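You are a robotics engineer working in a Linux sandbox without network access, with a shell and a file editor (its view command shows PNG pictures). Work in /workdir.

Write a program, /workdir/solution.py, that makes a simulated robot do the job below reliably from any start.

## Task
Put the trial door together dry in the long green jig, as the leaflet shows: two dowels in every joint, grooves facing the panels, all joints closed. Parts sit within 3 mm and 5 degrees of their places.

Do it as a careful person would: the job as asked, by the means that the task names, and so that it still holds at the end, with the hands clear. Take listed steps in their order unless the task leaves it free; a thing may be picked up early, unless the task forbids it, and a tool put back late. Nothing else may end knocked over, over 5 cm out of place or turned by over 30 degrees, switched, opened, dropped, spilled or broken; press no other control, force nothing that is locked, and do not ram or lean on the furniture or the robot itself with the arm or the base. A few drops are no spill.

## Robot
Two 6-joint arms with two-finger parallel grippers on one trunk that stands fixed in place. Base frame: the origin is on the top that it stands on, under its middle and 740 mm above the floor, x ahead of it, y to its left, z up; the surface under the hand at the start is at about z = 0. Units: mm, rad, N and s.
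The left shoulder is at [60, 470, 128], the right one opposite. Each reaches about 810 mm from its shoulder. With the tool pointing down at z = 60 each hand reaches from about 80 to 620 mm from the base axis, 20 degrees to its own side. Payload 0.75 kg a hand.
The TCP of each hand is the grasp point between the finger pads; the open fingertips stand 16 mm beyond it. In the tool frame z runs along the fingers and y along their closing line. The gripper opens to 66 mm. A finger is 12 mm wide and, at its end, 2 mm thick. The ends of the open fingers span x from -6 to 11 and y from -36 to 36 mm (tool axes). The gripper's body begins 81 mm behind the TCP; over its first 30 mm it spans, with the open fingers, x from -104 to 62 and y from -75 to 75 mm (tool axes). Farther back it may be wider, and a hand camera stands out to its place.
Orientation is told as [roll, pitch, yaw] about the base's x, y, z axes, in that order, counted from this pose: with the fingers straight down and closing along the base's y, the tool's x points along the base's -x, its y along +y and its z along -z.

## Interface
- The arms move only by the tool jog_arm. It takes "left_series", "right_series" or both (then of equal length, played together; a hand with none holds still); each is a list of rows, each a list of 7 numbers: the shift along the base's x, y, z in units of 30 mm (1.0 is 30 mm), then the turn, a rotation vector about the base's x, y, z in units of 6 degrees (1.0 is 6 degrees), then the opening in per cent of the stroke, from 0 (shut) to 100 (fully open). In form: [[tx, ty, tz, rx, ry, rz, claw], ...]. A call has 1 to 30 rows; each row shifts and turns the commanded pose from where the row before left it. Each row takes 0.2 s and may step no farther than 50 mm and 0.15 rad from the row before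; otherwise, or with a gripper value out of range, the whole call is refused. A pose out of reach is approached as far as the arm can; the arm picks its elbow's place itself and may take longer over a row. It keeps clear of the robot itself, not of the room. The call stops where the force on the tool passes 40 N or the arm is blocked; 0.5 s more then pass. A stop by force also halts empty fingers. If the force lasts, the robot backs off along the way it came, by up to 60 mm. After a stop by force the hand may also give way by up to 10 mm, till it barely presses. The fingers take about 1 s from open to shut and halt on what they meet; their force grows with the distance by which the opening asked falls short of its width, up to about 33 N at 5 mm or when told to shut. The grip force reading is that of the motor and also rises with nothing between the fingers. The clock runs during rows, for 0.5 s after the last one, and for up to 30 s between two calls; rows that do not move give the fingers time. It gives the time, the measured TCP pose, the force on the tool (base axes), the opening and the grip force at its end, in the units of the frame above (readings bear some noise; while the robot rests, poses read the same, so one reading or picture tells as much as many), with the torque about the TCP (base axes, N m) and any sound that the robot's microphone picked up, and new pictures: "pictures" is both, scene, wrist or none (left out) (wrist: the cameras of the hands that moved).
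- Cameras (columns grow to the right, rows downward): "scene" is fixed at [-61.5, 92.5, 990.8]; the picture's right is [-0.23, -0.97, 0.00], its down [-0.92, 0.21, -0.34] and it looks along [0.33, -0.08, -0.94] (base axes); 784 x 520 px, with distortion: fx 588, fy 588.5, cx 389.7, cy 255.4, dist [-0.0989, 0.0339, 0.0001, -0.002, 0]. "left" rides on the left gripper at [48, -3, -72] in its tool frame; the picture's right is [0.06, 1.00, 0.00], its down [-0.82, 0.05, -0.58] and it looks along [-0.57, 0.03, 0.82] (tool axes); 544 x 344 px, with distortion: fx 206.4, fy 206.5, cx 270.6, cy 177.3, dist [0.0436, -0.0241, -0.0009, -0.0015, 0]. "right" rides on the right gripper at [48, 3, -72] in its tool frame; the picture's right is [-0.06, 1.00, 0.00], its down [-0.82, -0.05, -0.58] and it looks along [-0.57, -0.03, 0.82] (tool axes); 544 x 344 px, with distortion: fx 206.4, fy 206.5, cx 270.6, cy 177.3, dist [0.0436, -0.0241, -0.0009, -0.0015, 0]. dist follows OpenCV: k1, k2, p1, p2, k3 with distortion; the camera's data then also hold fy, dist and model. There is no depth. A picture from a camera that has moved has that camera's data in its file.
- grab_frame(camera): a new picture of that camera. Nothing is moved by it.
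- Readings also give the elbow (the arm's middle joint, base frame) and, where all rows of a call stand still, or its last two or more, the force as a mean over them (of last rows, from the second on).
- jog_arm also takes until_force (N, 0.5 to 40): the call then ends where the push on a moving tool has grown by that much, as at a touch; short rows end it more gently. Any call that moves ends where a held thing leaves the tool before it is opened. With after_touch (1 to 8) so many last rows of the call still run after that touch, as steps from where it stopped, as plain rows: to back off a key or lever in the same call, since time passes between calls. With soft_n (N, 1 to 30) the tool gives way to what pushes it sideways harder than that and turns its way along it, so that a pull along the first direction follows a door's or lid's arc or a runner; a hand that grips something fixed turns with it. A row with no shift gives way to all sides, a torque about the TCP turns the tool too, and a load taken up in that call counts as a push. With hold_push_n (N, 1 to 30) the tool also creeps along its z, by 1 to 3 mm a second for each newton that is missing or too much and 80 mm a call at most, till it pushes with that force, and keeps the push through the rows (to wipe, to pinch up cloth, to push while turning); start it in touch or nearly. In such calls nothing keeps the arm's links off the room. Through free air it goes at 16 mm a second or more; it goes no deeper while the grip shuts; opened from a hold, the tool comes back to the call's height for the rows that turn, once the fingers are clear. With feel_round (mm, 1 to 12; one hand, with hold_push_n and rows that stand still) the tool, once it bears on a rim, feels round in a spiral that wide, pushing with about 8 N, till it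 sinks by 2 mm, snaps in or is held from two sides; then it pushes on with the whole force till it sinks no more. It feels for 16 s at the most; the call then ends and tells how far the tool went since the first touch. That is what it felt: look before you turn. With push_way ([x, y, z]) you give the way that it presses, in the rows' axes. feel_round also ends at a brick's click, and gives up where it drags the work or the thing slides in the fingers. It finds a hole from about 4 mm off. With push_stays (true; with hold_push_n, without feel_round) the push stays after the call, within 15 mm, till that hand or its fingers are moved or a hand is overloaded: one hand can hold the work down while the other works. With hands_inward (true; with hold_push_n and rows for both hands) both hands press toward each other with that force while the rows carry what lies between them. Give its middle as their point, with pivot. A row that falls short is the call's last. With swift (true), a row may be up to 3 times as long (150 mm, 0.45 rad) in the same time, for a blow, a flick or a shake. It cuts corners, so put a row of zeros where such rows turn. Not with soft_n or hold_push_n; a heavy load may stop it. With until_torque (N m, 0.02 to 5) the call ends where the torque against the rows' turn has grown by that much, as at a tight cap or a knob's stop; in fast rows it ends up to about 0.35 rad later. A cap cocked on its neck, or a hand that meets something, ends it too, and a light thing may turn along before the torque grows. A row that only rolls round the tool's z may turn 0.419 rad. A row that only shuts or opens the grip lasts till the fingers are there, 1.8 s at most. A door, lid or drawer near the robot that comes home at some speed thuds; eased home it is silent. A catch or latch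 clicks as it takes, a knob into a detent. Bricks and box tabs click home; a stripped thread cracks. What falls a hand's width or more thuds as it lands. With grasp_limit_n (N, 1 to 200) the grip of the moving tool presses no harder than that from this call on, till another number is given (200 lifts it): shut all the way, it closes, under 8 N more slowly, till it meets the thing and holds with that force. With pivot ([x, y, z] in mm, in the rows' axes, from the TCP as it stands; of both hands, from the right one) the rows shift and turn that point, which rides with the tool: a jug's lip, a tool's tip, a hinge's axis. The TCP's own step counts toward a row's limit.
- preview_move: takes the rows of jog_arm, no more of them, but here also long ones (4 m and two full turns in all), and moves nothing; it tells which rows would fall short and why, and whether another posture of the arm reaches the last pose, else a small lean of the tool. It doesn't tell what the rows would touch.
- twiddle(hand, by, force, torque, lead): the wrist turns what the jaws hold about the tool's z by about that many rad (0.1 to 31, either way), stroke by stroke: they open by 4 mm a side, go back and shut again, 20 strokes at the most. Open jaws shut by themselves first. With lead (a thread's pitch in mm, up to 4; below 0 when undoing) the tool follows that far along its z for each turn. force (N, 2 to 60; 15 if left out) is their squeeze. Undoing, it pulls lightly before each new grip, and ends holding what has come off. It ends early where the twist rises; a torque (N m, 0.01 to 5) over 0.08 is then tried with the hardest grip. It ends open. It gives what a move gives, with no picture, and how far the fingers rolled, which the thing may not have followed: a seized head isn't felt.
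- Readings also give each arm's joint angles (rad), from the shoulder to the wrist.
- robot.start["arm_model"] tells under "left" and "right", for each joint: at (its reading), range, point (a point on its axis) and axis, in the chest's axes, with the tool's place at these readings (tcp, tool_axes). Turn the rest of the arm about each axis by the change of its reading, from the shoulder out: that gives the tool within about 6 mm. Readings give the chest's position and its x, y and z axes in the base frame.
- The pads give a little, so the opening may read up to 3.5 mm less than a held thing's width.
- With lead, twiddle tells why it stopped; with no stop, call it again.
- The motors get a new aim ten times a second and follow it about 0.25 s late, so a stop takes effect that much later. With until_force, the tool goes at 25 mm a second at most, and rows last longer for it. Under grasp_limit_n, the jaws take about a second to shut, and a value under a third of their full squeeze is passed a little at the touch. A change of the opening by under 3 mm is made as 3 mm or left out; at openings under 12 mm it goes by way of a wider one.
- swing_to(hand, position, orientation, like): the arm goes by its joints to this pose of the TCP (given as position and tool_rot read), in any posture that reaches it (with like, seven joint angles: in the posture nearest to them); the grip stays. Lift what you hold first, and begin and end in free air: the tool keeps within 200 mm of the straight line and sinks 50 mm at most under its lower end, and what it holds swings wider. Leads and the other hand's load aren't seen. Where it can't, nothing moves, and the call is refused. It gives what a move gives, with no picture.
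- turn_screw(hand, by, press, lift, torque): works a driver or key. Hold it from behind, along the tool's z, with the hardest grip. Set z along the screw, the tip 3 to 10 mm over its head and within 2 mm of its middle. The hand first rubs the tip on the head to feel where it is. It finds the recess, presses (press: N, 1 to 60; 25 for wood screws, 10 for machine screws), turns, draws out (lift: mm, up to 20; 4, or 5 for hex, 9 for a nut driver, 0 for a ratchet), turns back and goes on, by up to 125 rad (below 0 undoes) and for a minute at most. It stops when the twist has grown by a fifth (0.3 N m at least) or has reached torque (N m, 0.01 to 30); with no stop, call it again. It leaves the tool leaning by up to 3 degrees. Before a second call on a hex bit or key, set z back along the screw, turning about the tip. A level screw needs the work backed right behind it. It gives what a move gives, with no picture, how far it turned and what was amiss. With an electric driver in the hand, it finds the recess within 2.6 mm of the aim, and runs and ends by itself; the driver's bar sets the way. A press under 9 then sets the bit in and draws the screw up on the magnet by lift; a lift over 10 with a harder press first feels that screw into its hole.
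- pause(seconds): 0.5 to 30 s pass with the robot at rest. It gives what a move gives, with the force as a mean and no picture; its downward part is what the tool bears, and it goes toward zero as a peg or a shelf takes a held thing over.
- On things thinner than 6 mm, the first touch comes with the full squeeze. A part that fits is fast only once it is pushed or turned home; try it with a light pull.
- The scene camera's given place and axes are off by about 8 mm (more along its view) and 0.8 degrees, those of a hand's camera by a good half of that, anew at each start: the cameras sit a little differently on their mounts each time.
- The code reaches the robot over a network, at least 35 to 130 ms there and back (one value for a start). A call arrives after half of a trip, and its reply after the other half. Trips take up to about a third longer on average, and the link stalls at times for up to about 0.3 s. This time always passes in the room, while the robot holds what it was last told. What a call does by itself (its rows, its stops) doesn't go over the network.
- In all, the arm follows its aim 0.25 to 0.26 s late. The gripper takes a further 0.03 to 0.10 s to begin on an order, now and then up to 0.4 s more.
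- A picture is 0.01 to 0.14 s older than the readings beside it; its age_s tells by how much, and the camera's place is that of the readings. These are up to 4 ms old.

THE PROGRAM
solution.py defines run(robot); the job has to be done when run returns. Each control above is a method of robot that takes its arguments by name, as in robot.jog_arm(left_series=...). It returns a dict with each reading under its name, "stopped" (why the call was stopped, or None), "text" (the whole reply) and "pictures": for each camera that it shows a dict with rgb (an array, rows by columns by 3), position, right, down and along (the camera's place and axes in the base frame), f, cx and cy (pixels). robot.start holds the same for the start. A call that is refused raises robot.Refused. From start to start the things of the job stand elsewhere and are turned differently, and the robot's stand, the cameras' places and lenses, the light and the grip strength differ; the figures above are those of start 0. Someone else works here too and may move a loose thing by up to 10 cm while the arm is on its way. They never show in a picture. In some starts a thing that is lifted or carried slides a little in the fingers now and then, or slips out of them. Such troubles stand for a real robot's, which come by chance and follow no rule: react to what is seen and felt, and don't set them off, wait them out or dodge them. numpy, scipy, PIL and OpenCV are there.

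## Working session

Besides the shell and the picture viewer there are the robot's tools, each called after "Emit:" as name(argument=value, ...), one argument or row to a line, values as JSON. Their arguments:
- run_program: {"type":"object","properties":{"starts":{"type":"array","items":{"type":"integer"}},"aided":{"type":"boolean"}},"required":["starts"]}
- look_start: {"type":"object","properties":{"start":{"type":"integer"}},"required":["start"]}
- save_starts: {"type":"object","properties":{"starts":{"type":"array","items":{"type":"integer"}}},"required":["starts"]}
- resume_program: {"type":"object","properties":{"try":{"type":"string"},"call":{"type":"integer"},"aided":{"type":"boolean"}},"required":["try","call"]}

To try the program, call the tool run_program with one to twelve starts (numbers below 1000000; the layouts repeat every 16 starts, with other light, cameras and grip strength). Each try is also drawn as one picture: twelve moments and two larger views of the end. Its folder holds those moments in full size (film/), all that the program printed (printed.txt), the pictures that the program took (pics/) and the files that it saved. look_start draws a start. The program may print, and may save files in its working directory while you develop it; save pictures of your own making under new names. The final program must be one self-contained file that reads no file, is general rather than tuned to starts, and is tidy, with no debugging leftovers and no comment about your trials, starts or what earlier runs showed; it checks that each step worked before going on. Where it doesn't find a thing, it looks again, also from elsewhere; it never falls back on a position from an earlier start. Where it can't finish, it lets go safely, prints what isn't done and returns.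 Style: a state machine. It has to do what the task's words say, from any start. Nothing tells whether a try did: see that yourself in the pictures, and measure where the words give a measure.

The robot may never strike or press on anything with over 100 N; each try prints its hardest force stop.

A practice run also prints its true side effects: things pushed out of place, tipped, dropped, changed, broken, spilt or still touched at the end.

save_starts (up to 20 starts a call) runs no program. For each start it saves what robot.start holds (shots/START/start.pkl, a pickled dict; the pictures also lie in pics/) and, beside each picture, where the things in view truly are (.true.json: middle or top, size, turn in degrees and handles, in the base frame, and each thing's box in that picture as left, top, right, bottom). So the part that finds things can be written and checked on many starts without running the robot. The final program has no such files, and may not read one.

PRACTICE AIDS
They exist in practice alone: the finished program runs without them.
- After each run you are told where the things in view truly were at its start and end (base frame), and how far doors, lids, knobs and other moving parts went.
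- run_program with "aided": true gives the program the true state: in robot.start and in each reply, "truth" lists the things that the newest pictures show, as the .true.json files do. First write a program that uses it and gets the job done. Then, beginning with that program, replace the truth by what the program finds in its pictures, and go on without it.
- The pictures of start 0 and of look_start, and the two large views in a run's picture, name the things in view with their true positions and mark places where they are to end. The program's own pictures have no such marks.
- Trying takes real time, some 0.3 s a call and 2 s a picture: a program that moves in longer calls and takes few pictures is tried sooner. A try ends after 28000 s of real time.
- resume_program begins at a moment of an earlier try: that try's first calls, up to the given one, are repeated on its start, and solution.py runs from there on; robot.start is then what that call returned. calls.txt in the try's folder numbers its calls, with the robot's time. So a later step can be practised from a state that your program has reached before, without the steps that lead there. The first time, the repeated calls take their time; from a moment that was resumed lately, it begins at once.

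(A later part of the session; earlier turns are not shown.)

```bash
cd /workdir && wc -l src/*.py && cat src/a_core.py src/b_shapes.py
```

```text
  152 src/a_core.py
  157 src/b_shapes.py
  374 src/c_vision.py
   81 src/d_find.py
  238 src/e_motion.py
  439 src/f_job.py
 1441 total
"""Dry assembly of the trial door: two rails, three uprights, two panels and twelve dowels.

The shapes of the parts are known; their places are found in pictures.  One Kalman filter holds
the poses of all things together with the errors of the arms' joints and of the cameras' mounts,
and every picture refines it by the edges that it shows.  A state machine works down the leaflet.
Units are mm and rad.  Poses are 4 x 4 matrices in the base frame.
"""
from itertools import product

import cv2
import numpy as np
from numpy.linalg import inv, norm
from scipy.sparse.csgraph import dijkstra
from scipy.spatial.distance import cdist
from scipy.spatial.transform import Rotation

# ---------------------------------------------------------------------------------- geometry

X, Y, Z = np.eye(3)
DEG = np.pi / 180


def rot(vector):
    return cv2.Rodrigues(np.asarray(vector, float))[0]


def rotvec(matrix):
    return Rotation.from_matrix(matrix[:3, :3]).as_rotvec()


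def pose(position=(0, 0, 0), rotation=np.eye(3)):
    T = np.eye(4)
    T[:3, :3], T[:3, 3] = rotation, position
    return T


def turn(vector, about=(0, 0, 0)):
    return pose(about - rot(vector) @ about, rot(vector))


def apply(T, points):
    return points @ T[:3, :3].T + T[:3, 3]


def adjoint(T):
    """Takes a small shift and turn from T's own axes into those that T is given in."""
    A = np.kron(np.eye(2), T[:3, :3])
    A[:3, 3:] = np.cross(T[:3, 3], T[:3, :3].T).T
    return A


def difference(goal, now):
    """The shift and the turn, in base axes, that lead from one pose to another."""
    return np.r_[goal[:3, 3] - now[:3, 3], rotvec(goal[:3, :3] @ now[:3, :3].T)]


def span(a, b):
    """How far apart two poses are, a turn being counted by the way that the wrist goes."""
    cosine = ((a[:3, :3] * b[:3, :3]).sum() - 1) / 2
    return max(norm(a[:3, 3] - b[:3, 3]), 220 * np.arccos(np.clip(cosine, -1, 1)))


def blend(start, end, share):
    d = difference(end, start) * share
    return pose(start[:3, 3] + d[:3], rot(d[3:]) @ start[:3, :3])


def unit(v):
    return v / (norm(v, axis=-1, keepdims=True) + 1e-12)


def box_distance(points, half):
    """How far points lie outside a box round the origin; below zero inside it."""
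    outside = np.abs(points) - half
    return norm(np.maximum(outside, 0), axis=-1) + np.minimum(outside.max(-1), 0)


def raised(T, height):
    return pose(height * Z) @ T


HALF_TURN = turn(Z * np.pi)

# -------------------------------------------------------------------------------- kinematics

SIDE = {"left": 1, "right": -1}
OTHER = {"left": "right", "right": "left"}
TOOL_DOWN = np.diag([-1.0, 1.0, -1.0])
UPPER_ARM, FOREARM, HAND = np.array([60.0, 0, 300]), 300.0, 199.7


def shoulder(hand):
    return np.array([60.0, 470 * SIDE[hand], 128])


def forward(hand, q):
    """The tool's pose, and for each of the six joints the twist of its axis (as columns)."""
    roll = -SIDE[hand] * Z
    links = (0 * Z, UPPER_ARM, FOREARM * Z, 0 * Z, 0 * Z, HAND * Z)
    point, R, points, axes = shoulder(hand), np.eye(3), [], []
    for axis, angle, link in zip((roll, Y, Y, roll, Y, roll), q, links):
        points.append(point)
        axes.append(R @ axis)
        R = R @ rot(axis * angle)
        point = point + R @ link
    return pose(point, R), np.c_[np.cross(points, axes), axes].T


def inverse(hand, T):
    """Joint angles for a tool pose, elbow up; the arm is stretched toward what it cannot reach."""
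    sign, upper = -SIDE[hand], norm(UPPER_ARM)
    wrist = T[:3, 3] - HAND * T[:3, 2] - shoulder(hand)
    bend = np.arccos(np.clip((wrist @ wrist - upper**2 - FOREARM**2) / (2 * upper * FOREARM), -1, 1))
    waist = np.arctan2(wrist[1], wrist[0])
    lean = np.arctan2(norm(wrist[:2]), wrist[2])
    lean -= np.arctan2(FOREARM * np.sin(bend), upper + FOREARM * np.cos(bend))
    crank = np.arctan2(UPPER_ARM[0], UPPER_ARM[2])
    R = (rot(Z * waist) @ rot(Y * (lean + bend))).T @ T[:3, :3]
    return np.array([sign * waist, lean - crank, bend + crank, sign * np.arctan2(R[1, 2], R[0, 2]),
                     np.arccos(np.clip(R[2, 2], -1, 1)), sign * np.arctan2(R[2, 1], -R[2, 0])])


def elbow(hand, q):
    return shoulder(hand) + rot(-SIDE[hand] * Z * q[0]) @ rot(Y * q[1]) @ UPPER_ARM


def comfortable(hand, q, spare=0.0):
    """Whether a posture has so many degrees of travel to spare, and its elbow stays over the bench."""
    low, high = np.array([(36, -120, 15, -165), (150, 120, 121, 165)])
    within = (q[2:] / DEG > low + spare) & (q[2:] / DEG < high - spare)
    return within.all() and (elbow(hand, q) - shoulder(hand))[1] * SIDE[hand] < 32


def read_pose(reply, hand):
    tilt = Rotation.from_euler("xyz", reply[hand + "_tool_rot"]).as_matrix()
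    return pose(reply[hand + "_position"], tilt @ TOOL_DOWN)


def read_posture(reply, hand):
    """The joint readings, refined by the finer reading of the tool's pose."""
    q = np.delete(reply[hand + "_joint angles"], 2)
    tool, axes = forward(hand, q)
    weight = np.repeat([1 / 150, 2.0], 3)
    J = adjoint(pose(-tool[:3, 3])) @ axes * weight[:, None]
    return q + np.linalg.solve(J.T @ J + np.eye(6), J.T @ (weight * difference(read_pose(reply, hand), tool)))


def pointing(heading, tilt=0.0):
    """The tool's axes when its camera looks toward a heading and the fingers are tilted that way too."""
    return rot(Z * heading * DEG) @ rot(-Y * tilt * DEG) @ TOOL_DOWN


# ------------------------------------------------------------------------------------ shapes
# A shape's origin is the middle of its underside: x is through the door, y along it and z up.

THICK, WIDE, GROOVE_DEEP = 12.0, 42.0, 5.0
RAIL_LONG, RAIL_HIGH, UPRIGHT_LONG = 346.0, 45.0, 180.0
PANEL_THICK, PANEL_WIDE, PANEL_HIGH = 5.0, 118.0, 188.0
DOWEL_THICK, DOWEL_LONG = 6.0, 36.0
JOINTS, HOLES = (152.0, 0.0, -152.0), (10.0, -10.0)
RAIL_BORE, UPRIGHT_BORE = 16.0, 20.0
JIG_FLOOR, JIG_TOP = 8.3, 35.4
RACK_TOP, RACK_FLOOR, RACK_PITCH = 19.4, 6.5, 28.0

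BENCH, WOOD, GREEN, WHITE, GREY, SAGE, HOLE, BEECH, VAGUE, BACKDROP = range(10)
COLOURS = np.array([(165, 125, 95), (195, 142, 80), (110, 150, 115), (240, 232, 222), (160, 152, 145),
                    (145, 170, 130), (40, 30, 20), (230, 190, 140), (0, 0, 0), (165, 125, 95)], float)


def box(paint, x, y, z):
    """Each extent is a pair of limits, or one number for a half width about zero."""
    return np.array([np.sort(e) if np.ndim(e) else (-e, e) for e in (x, y, z)], float).T, paint


def hole(y, z):
    return y, z - 0.05, z + 0.05, DOWEL_THICK / 2, HOLE


class Shape:
    """Boxes and upright cylinders (y, bottom, top, radius, paint), with points along their edges."""

    def __init__(self, paint, boxes=(), pegs=()):
        self.paint, self.boxes, self.pegs = paint, list(boxes), list(pegs)
        limits = [b for b, _ in boxes] + [box(0, r, (y - r, y + r), (a, b))[0] for y, a, b, r, _ in pegs]
        self.limits = np.array([np.min(limits, (0, 1)), np.max(limits, (0, 1))])
        self.size = self.limits[1] - self.limits[0]
        self.footprint = np.ptp([b for b, p in boxes if p == paint] or limits, (0, 1))[:2]
        self.corners = np.stack(np.meshgrid(*self.limits.T), -1).reshape(-1, 3)
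        points, ways = [], []
        for (low, high), _ in boxes:
            for axis in range(3):
                count = int((high - low)[axis] / 1.5)
                for u, v in ((0, 0), (0, 1), (1, 0), (1, 1)):
                    share = np.c_[(np.arange(count) + 0.5) / max(count, 1), np.full((count, 2), (u, v))]
                    points.append(low + np.roll(share, axis, 1) * (high - low))
                    ways.append(np.tile(np.eye(3)[axis], (count, 1)))
        ring = np.array([rot(Z * a) @ X for a in np.arange(24) * 15 * DEG])
        for y, _, top, radius, colour in pegs:
            if colour == HOLE:
                points.append(ring * radius + (0, y, top))
                ways.append(np.cross(Z, ring))
        self.points = np.vstack(points + [np.zeros((0, 3))])
        self.ways = np.vstack(ways + [np.zeros((0, 3))])

    def edges(self, eye):
        """Points on the edges and their directions; a dowel's outline depends on the eye's place."""
        points, ways = [self.points], [self.ways]
        for y, bottom, top, radius, colour in self.pegs:
            if colour == HOLE:
                continue
            toward = (eye - y * Y) * (1, 1, 0)
            half = np.arccos(min(radius / norm(toward), 1))
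            heights = np.arange(bottom + 1, top - 0.5, 0.7)[:, None]
            for angle in (half, -half):
                points.append(y * Y + rot(Z * angle) @ unit(toward) * radius * 1.001 + heights * Z)
                ways.append(np.tile(Z, (len(heights), 1)))
            ring = np.array([rot(Z * a) @ unit(toward) for a in np.linspace(-1.2, 1.2, 9)])
            for level, sign in ((top, -1), (top, 1), (bottom, 1)):
                points.append(sign * ring * radius + (0, y, level))
                ways.append(np.cross(Z, ring))
        return np.vstack(points), np.vstack(ways)

    def cast(self, eye, rays):
        """For each ray: how far along it the shape is hit, the paint there and the face's axis."""
        slope = 1 / np.where(np.abs(rays) < 1e-9, 1e-9, rays)
        depth, paint, face = np.full(len(rays), np.inf), np.zeros(len(rays), int), np.zeros(len(rays), int)

        def slabs(limits, rows):
            a, b = (limits[0] - eye) * slope[rows], (limits[1] - eye) * slope[rows]
            return np.minimum(a, b), np.maximum(a, b)

        def enter(near, far, colour):
            first = near.max(1)
            hit = (first < far.min(1)) & (first > 0) & (first < depth[rows])
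            depth[rows[hit]], paint[rows[hit]], face[rows[hit]] = first[hit], colour, near.argmax(1)[hit]

        near, far = slabs(self.limits, slice(None))
        rows = np.flatnonzero(np.maximum(near.max(1), 0) < far.min(1))
        if len(rows):
            for limits, colour in self.boxes:
                enter(*slabs(limits, rows), colour)
            for y, bottom, top, radius, colour in self.pegs:
                near, far = slabs(np.array([bottom * Z, top * Z]), rows)
                flat, off = rays[rows, :2], eye[:2] - (0, y)
                a, b = (flat**2).sum(1) + 1e-12, flat @ off
                root = np.sqrt(np.maximum(b * b - a * (off @ off - radius**2), 0))
                near[:, :2], far[:, :2] = ((-b - root) / a)[:, None], ((-b + root) / a)[:, None]
                enter(near, far, colour)
        return depth, paint, face


def rail_shape(groove_up):
    half, floor = RAIL_LONG / 2, RAIL_HIGH - GROOVE_DEEP
    cheeks = [box(WHITE, (3 * s, 6 * s), half, (0, RAIL_HIGH)) for s in (1, -1)]
    if not groove_up:
        return Shape(WHITE, cheeks + [box(WHITE, 3, half, (GROOVE_DEEP, RAIL_HIGH))])
    return Shape(WHITE, cheeks + [box(GREY, 3, half, (0, floor))],
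                 [hole(y + dy, floor) for y in JOINTS for dy in HOLES])


def upright_shape(grooves):
    """A muntin has two grooves; a stile has one, on its +y side."""
    half = WIDE / 2
    core = (-half + GROOVE_DEEP * (grooves == 2), half - GROOVE_DEEP)
    cheeks = [box(WHITE, (3 * s, 6 * s), half, (0, UPRIGHT_LONG)) for s in (1, -1)]
    return Shape(WHITE, cheeks + [box(WHITE, 3, core, (0, UPRIGHT_LONG))],
                 [hole(y, UPRIGHT_LONG) for y in HOLES])


JIG = Shape(GREEN, [box(GREEN, 20.2, 200.2, (JIG_FLOOR, JIG_TOP)), box(WOOD, 39.5, 200.2, (0, JIG_FLOOR))]
            + [box(VAGUE, x, y, (JIG_TOP, JIG_TOP + 0.1))
               for x, y in ((8.3, 175), (20, (174, 177.5)), (20, (-174, -177.5)))])
RACK = Shape(WOOD, [box(WOOD, 12, 175.5, (0, RACK_TOP))])
FULL_RACK = Shape(WOOD, RACK.boxes, [(RACK_PITCH * (i - 5.5), RACK_TOP, RACK_FLOOR + DOWEL_LONG - 0.7, DOWEL_THICK / 2,
                                      BEECH) for i in range(12)])
LOWER_RAIL, UPPER_RAIL = rail_shape(True), rail_shape(False)
STILE, MUNTIN = upright_shape(1), upright_shape(2)
ANY_UPRIGHT = Shape(WHITE, [box(WHITE, THICK / 2, WIDE / 2, (0, UPRIGHT_LONG))], STILE.pegs)
PANEL = Shape(SAGE, [box(SAGE, PANEL_THICK / 2, PANEL_WIDE / 2, (0, PANEL_HIGH))])
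DOWEL = Shape(BEECH, pegs=[(0, 0.7, DOWEL_LONG - 0.7, DOWEL_THICK / 2, BEECH)])

# The outline of the finger on the +y side as its camera sees it, from the pad's plane, in tool axes.
FINGER = np.array([(15.5, 14.6, -20), (8.2, 0.7, 16), (8.2, 0, 16), (-2, 0, 16), (-13.2, 3.1, -20)])
FINGERTIP = np.array([3.0, 0, 16])


def finger_outline(sign, opening):
    return (FINGER + Y * opening / 2) * (1, sign, 1)


# Rows of balls (centre and radius) that cover a finger and the rest of the hand, in tool axes.
FINGER_BALLS = np.vstack([np.linspace(*row) for row in (
    ((1, 1.5, 13.5, 3), (-12, 13, -45, 11), 10), ((5, 1.5, 13.5, 3), (14, 13, -45, 11), 10),
    ((1, 9, -25, 8), (1, 14, -70, 13), 4), ((-12, 14, -65, 13), (14, 14, -65, 13), 2))])
HAND_BALLS = np.vstack([np.linspace(*row) for row in (
    ((-10, -65, -92, 13), (-10, 65, -92, 13), 9), ((10, -65, -92, 13), (10, 65, -92, 13), 9),
    ((53, 0, -81, 15), (25, 0, -100, 12), 3), ((-30, 0, -125, 34), (-80, 0, -128, 34), 3),
    ((0, 0, -125, 38), (0, 0, -HAND, 38), 4))])


def arm_balls(hand, q, opening):
    """Balls in the base frame that cover an arm."""
    tool, middle = forward(hand, q)[0], elbow(hand, q)
    finger = FINGER_BALLS + (0, opening / 2, 0, 0)
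    balls = np.vstack([finger, finger * (1, -1, 1, 1), HAND_BALLS])
    balls[:, :3] = apply(tool, balls[:, :3])
    return np.vstack([balls, np.linspace(balls[-1], (*middle, 42), 9),
                      np.linspace((*middle, 50), (*shoulder(hand), 60), 6)])
```

```bash
cd /workdir && cat src/e_motion.py
```

```text
# ------------------------------------------------------------------------------------ motion

class Trouble(Exception):
    """A step did not go as it should."""


class Stopped(Trouble):
    """The robot ended a move by itself."""


# What stands fixed round the station, as poses and half sizes: the camera's post, the wall on the left,
# and the leaflet as far forward as it ever leans.
FIXTURES = [(pose((0, 0, 400)), (25, 25, 400)), (pose((300, 700, 400)), (900, 90, 900)),
            (pose((465, 40, 0), rot(Y * 31 * DEG)) @ pose((50, 0, 150)), (50, 290, 150))]


class Space:
    """The room that an arm and its load have among the things and beside the other arm."""

    def __init__(self, rig, hand, floor=36.0, ignore=(), other_poses=(), opening=None):
        world, other = rig.world, OTHER[hand]
        self.hand, self.floor, self.opening = hand, floor, opening or max(rig.width(hand), rig.arms[hand].opening)
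        boxes = FIXTURES + [(world.place(b) @ pose(b.shape.limits.mean(0)), b.shape.size / 2)
                            for b in world.bodies if b.bearer != hand and b not in ignore]
        self.frames, self.halves = inv([T for T, _ in boxes]), np.array([half for _, half in boxes])
        self.other = np.vstack([arm_balls(other, inverse(other, T), rig.width(other))
                                for T in other_poses or [world.tool(other)]])
        self.load = np.zeros((0, 4))
        for body in world.bodies:
            if body.bearer == hand:
                radius, (low, high) = body.shape.size[0] / 2, body.shape.limits
                grid = [np.linspace(a + radius, b - radius, 1 + int((b - a) / 18)) for a, b in zip(low, high)]
                centres = apply(body.place.value, np.stack(np.meshgrid(*grid), -1).reshape(-1, 3))
                self.load = np.c_[centres, np.full(len(centres), radius)]

    def gaps(self, T, spare=0.0):
        """The arm's gap to each obstacle at a pose of the tool; the last is far below zero if it is out of reach."""
        q = inverse(self.hand, T)
        balls = np.vstack([arm_balls(self.hand, q, self.opening), np.c_[apply(T, self.load[:, :3]), self.load[:, 3]]])
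        centres, radii = balls[:, :3], balls[:, 3]
        local = centres @ self.frames[:, :3, :3].transpose(0, 2, 1) + self.frames[:, None, :3, 3]
        things = box_distance(local, self.halves[:, None])
        arm = (cdist(centres, self.other[:, :3]) - self.other[:, 3]).min(1) - 10
        gaps = (np.vstack([things, arm, centres[:, 2] - self.floor]) - radii).min(1)
        return np.append(gaps, 1000 if comfortable(self.hand, q, spare) else -1000)

    def room(self, T, spare=0.0):
        return self.gaps(T, spare).min()

    def route(self, start, goal, margin=18.0):
        """Waypoints of a short way that keeps a margin, which may shrink toward what is near the way's ends."""
        random, ends = np.random.default_rng(0), [(T, self.gaps(T)) for T in (start, goal)]

        def free(T):
            wanted = np.full(len(ends[0][1]), margin)
            for end, gaps in ends:
                way = span(T, end)
                wanted = np.minimum(wanted, np.r_[gaps[:-1] - 2 + 0.1 * way, gaps[-1] if way < 50 else margin])
            return (self.gaps(T) >= wanted).all()

        def passable(a, b):
            count = int(span(a, b) / 12) + 2
            return all(free(blend(a, b, share)) for share in random.permutation(count - 1) / count + 1 / count)

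        nodes, tested, postures = [start, goal], {}, np.array([inverse(self.hand, T) for T in (start, goal)])
        for draws in (0, 40, 80, 160):
            for share in np.clip(random.uniform(-0.3, 1.3, draws), 0, 1):
                aside = random.normal((-40, 20 * SIDE[self.hand], 70), 70) * (random.random(3) < (0.6, 0.6, 0.9))
                via = pose(aside) @ forward(self.hand, (1 - share, share) @ postures)[0]
                nodes += [via] * bool(free(via))
            lengths = np.array([[span(a, b) + 30 for b in nodes] for a in nodes])
            for _ in range(150):
                for (a, b), good in tested.items():
                    lengths[a, b] = lengths[b, a] = lengths[a, b] * good
                before, way = dijkstra(lengths, indices=0, return_predecessors=True)[1], [1]
                while before[way[0]] >= 0:
                    way.insert(0, before[way[0]])
                if way[0] != 0:
                    break
                for edge in zip(way, way[1:]):
                    tested[edge] = tested.get(edge) or passable(nodes[edge[0]], nodes[edge[1]])
                    if not tested[edge]:
                        break
                else:
                    return [nodes[i] for i in way[1:]]
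        raise Trouble("there is no free way")


class Arm:
    """The commanded state of an arm, and the dead band that friction gives each of its joints."""

    GIVE = DEG / np.array([3e3, 4e3, 8e3, 1.2e3, 1.5e3, 1e3])  # of each joint, for a torque of 1 N mm
    SCATTER = DEG * np.array([0.08, 0.15, 0.2, 0.08, 0.1, 0.12])  # of where each joint stops

    def __init__(self, hand, reply):
        self.hand, self.aim, self.opening = hand, read_pose(reply, hand), 66.0
        self.aim_known = False
        self.strain = np.zeros(6)  # the part of the joints' command that makes the tool push
        self.lead_up = np.array([0.14, 0.1, 0.2, 0.16, 0.2, 0.16]) * DEG
        self.lead_down = np.array([-0.14, -1.95, -0.9, -0.16, -0.28, -0.16]) * DEG

    def restart(self, aim, known):
        self.aim, self.aim_known, self.strain = aim, known, np.zeros(6)

    def lead(self, q, ways):
        """By how much the command has to lead joints that move in these directions."""
        lifting = -1.7 * DEG * (np.sin(q[1] + 0.2) - 0.5) * np.eye(6)[1]
        return np.where(ways > 0, self.lead_up + 0.3 * lifting, self.lead_down + lifting)

    def learn(self, q, travel):
        miss = np.clip(inverse(self.hand, self.aim) - q - self.lead(q, travel), -0.6 * DEG, 0.6 * DEG)
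        miss *= np.abs(travel) > 0.15 * DEG
        self.lead_up += miss * np.where(travel > 0, 0.3, 0.12)
        self.lead_down += miss * np.where(travel > 0, 0.12, 0.3)

    def rows(self, aims):
        rows = []
        for aim in aims:
            step = difference(aim, self.aim) / np.repeat([30, 6 * DEG], 3)
            rows.append([*map(float, step), float(np.clip(self.opening / 0.66, 0, 100))])
            self.aim = aim
        return rows


class Rig:
    """The robot, moved in true poses: its errors, as far as the world knows them, are allowed for."""

    def __init__(self, robot):
        self.robot, self.reply = robot, robot.start
        self.arms = {h: Arm(h, self.reply) for h in SIDE}
        told = {name: Picture(name, data, self.reply).told for name, data in self.reply["pictures"].items()}
        self.world = World(told["scene"], {h: inv(read_pose(self.reply, h)) @ told[h] for h in SIDE},
                           {h: read_posture(self.reply, h) for h in SIDE})

    def take(self, reply):
        self.reply = reply
        for hand in SIDE:
            self.world.moved(hand, read_posture(reply, hand))

    def width(self, hand):
        return self.reply[hand + "_grip_width"]

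    def force(self, hand):
        return np.array(self.reply.get(hand + "_mean force", self.reply[hand + "_ft_force"]))

    def picture(self, camera):
        data = self.robot.grab_frame(camera=camera)["pictures"][camera]
        return self.world.mask(Picture(camera, data, self.reply))

    def play(self, aims, **options):
        """Sends commanded poses, one for each row.  Tells whether the call was cut short."""
        count = max(map(len, aims.values()))
        for first in range(0, count, 30):
            series = {h + "_series": self.arms[h].rows((a + a[-1:] * count)[first:min(first + 30, count)])
                      for h, a in aims.items()}
            self.take(self.robot.jog_arm(**series, **options))
            if self.reply["stopped"] or "out of reach" in self.reply["text"]:
                for hand in aims:
                    self.arms[hand].restart(read_pose(self.reply, hand), known=False)
                return True
        return False

    def swing(self, hand, goal):
        """Goes to a pose in free air by the joints, which leaves the commanded pose exactly known."""
        aim = forward(hand, inverse(hand, goal) - self.world.joint_error(hand))[0]
        angles = Rotation.from_matrix(aim[:3, :3] @ TOOL_DOWN).as_euler("xyz")
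        like = np.insert(inverse(hand, aim), 2, 0)
        self.take(self.robot.swing_to(hand=hand, position=aim[:3, 3].tolist(), orientation=angles.tolist(),
                                      like=like.tolist()))
        self.arms[hand].restart(aim, known=True)

    def plan(self, hand, waypoints, step, push, sway):
        """Commanded poses for straight lines through true poses, and each joint's last stretch of travel."""
        arm, here, error = self.arms[hand], self.world.tool(hand), self.world.joint_error(hand)
        q, command = self.world.q[hand].copy(), inverse(hand, arm.aim) - arm.strain
        commands, travel = [], np.zeros(6)
        for goal in waypoints:
            count = int(span(goal, here) / step) + 1
            for share in np.arange(1, count + 1) / count:
                change = inverse(hand, blend(here, goal, share)) - error - q
                moves = np.abs(change) > np.where(change * travel > 0, 0.0, 0.04 * DEG)
                travel = np.where(moves, change + travel * (change * travel > 0), travel)
                q += change * moves
                command = np.where(moves, q + arm.lead(q, change), command)
                commands.append(command)
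            here = goal
        axes, tip = forward(hand, q + error)[1], apply(here, FINGERTIP)
        give = arm.GIVE[:, None] * axes.T @ np.vstack([np.eye(3), np.cross(tip, np.eye(3)).T])
        commands += commands[-1:] * int(np.abs(give @ push - arm.strain).max() / DEG)
        commands = list(commands + np.linspace(arm.strain, give @ push, len(commands) + 1)[1:])
        arm.strain = give @ push
        if any(sway):
            commands += commands[-1:] * (16 - len(commands))
            k = np.arange(1, len(commands) + 1)[:, None]
            swell = np.minimum(np.minimum(k, k[::-1] - 1) / 6, 1)
            commands = commands + swell * np.c_[np.cos(1.2 * k), np.sin(1.2 * k)] * sway @ give.T[:2]
        return [forward(hand, command)[0] for command in commands], travel

    def move(self, paths, step=24.0, push=None, sway=(0, 0)):
        """Moves one hand or both.

        With a push (N, base axes) the tool is in touch and presses that way.  A sway (N, along x
        and y) rocks it on the way, which frees a wedged part and lets an edge find its groove.
        """
        plans = {hand: self.plan(hand, path, step, 0 * Z if push is None else push, sway)
                 for hand, path in paths.items()}
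        if self.play({hand: aims + aims[-1:] for hand, (aims, _) in plans.items()}):
            raise Stopped("a move was cut short")
        for hand, (_, travel) in plans.items():
            if push is None:
                self.arms[hand].learn(self.world.q[hand], travel)

    def travel(self, hand, goal):
        """Goes to a pose by a way that is clear of everything known."""
        if not self.arms[hand].aim_known:
            self.swing(hand, self.world.tool(hand))
        self.go(hand, *Space(self, hand).route(self.world.tool(hand), goal))

    def go(self, hand, *waypoints, **options):
        self.move({hand: waypoints}, **options)

    def nudge(self, hand, goal, point, limits, **options):
        """A fine move by only those joints that are worth their scatter, judged at a point that rides with the tool."""
        q = self.world.q[hand] + self.world.joint_error(hand)
        tool, axes = forward(hand, q)
        wanted = difference(goal @ pose(point), tool @ pose(point)) / limits
        effects = adjoint(pose(-apply(tool, point))) @ axes / np.reshape(limits, (6, 1))
        choices = []
        for used in product((0, 1), repeat=6):
            change = np.linalg.lstsq(effects * used, wanted, rcond=None)[0]
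            choices.append((norm(effects @ change - wanted)**2 + norm(effects * used * Arm.SCATTER)**2, change))
        self.go(hand, forward(hand, q + min(choices, key=lambda choice: choice[0])[1])[0], step=4, **options)

    def jaws(self, hand, opening, **options):
        self.arms[hand].opening = opening
        self.play({hand: [self.arms[hand].aim] * 3}, **options)
```

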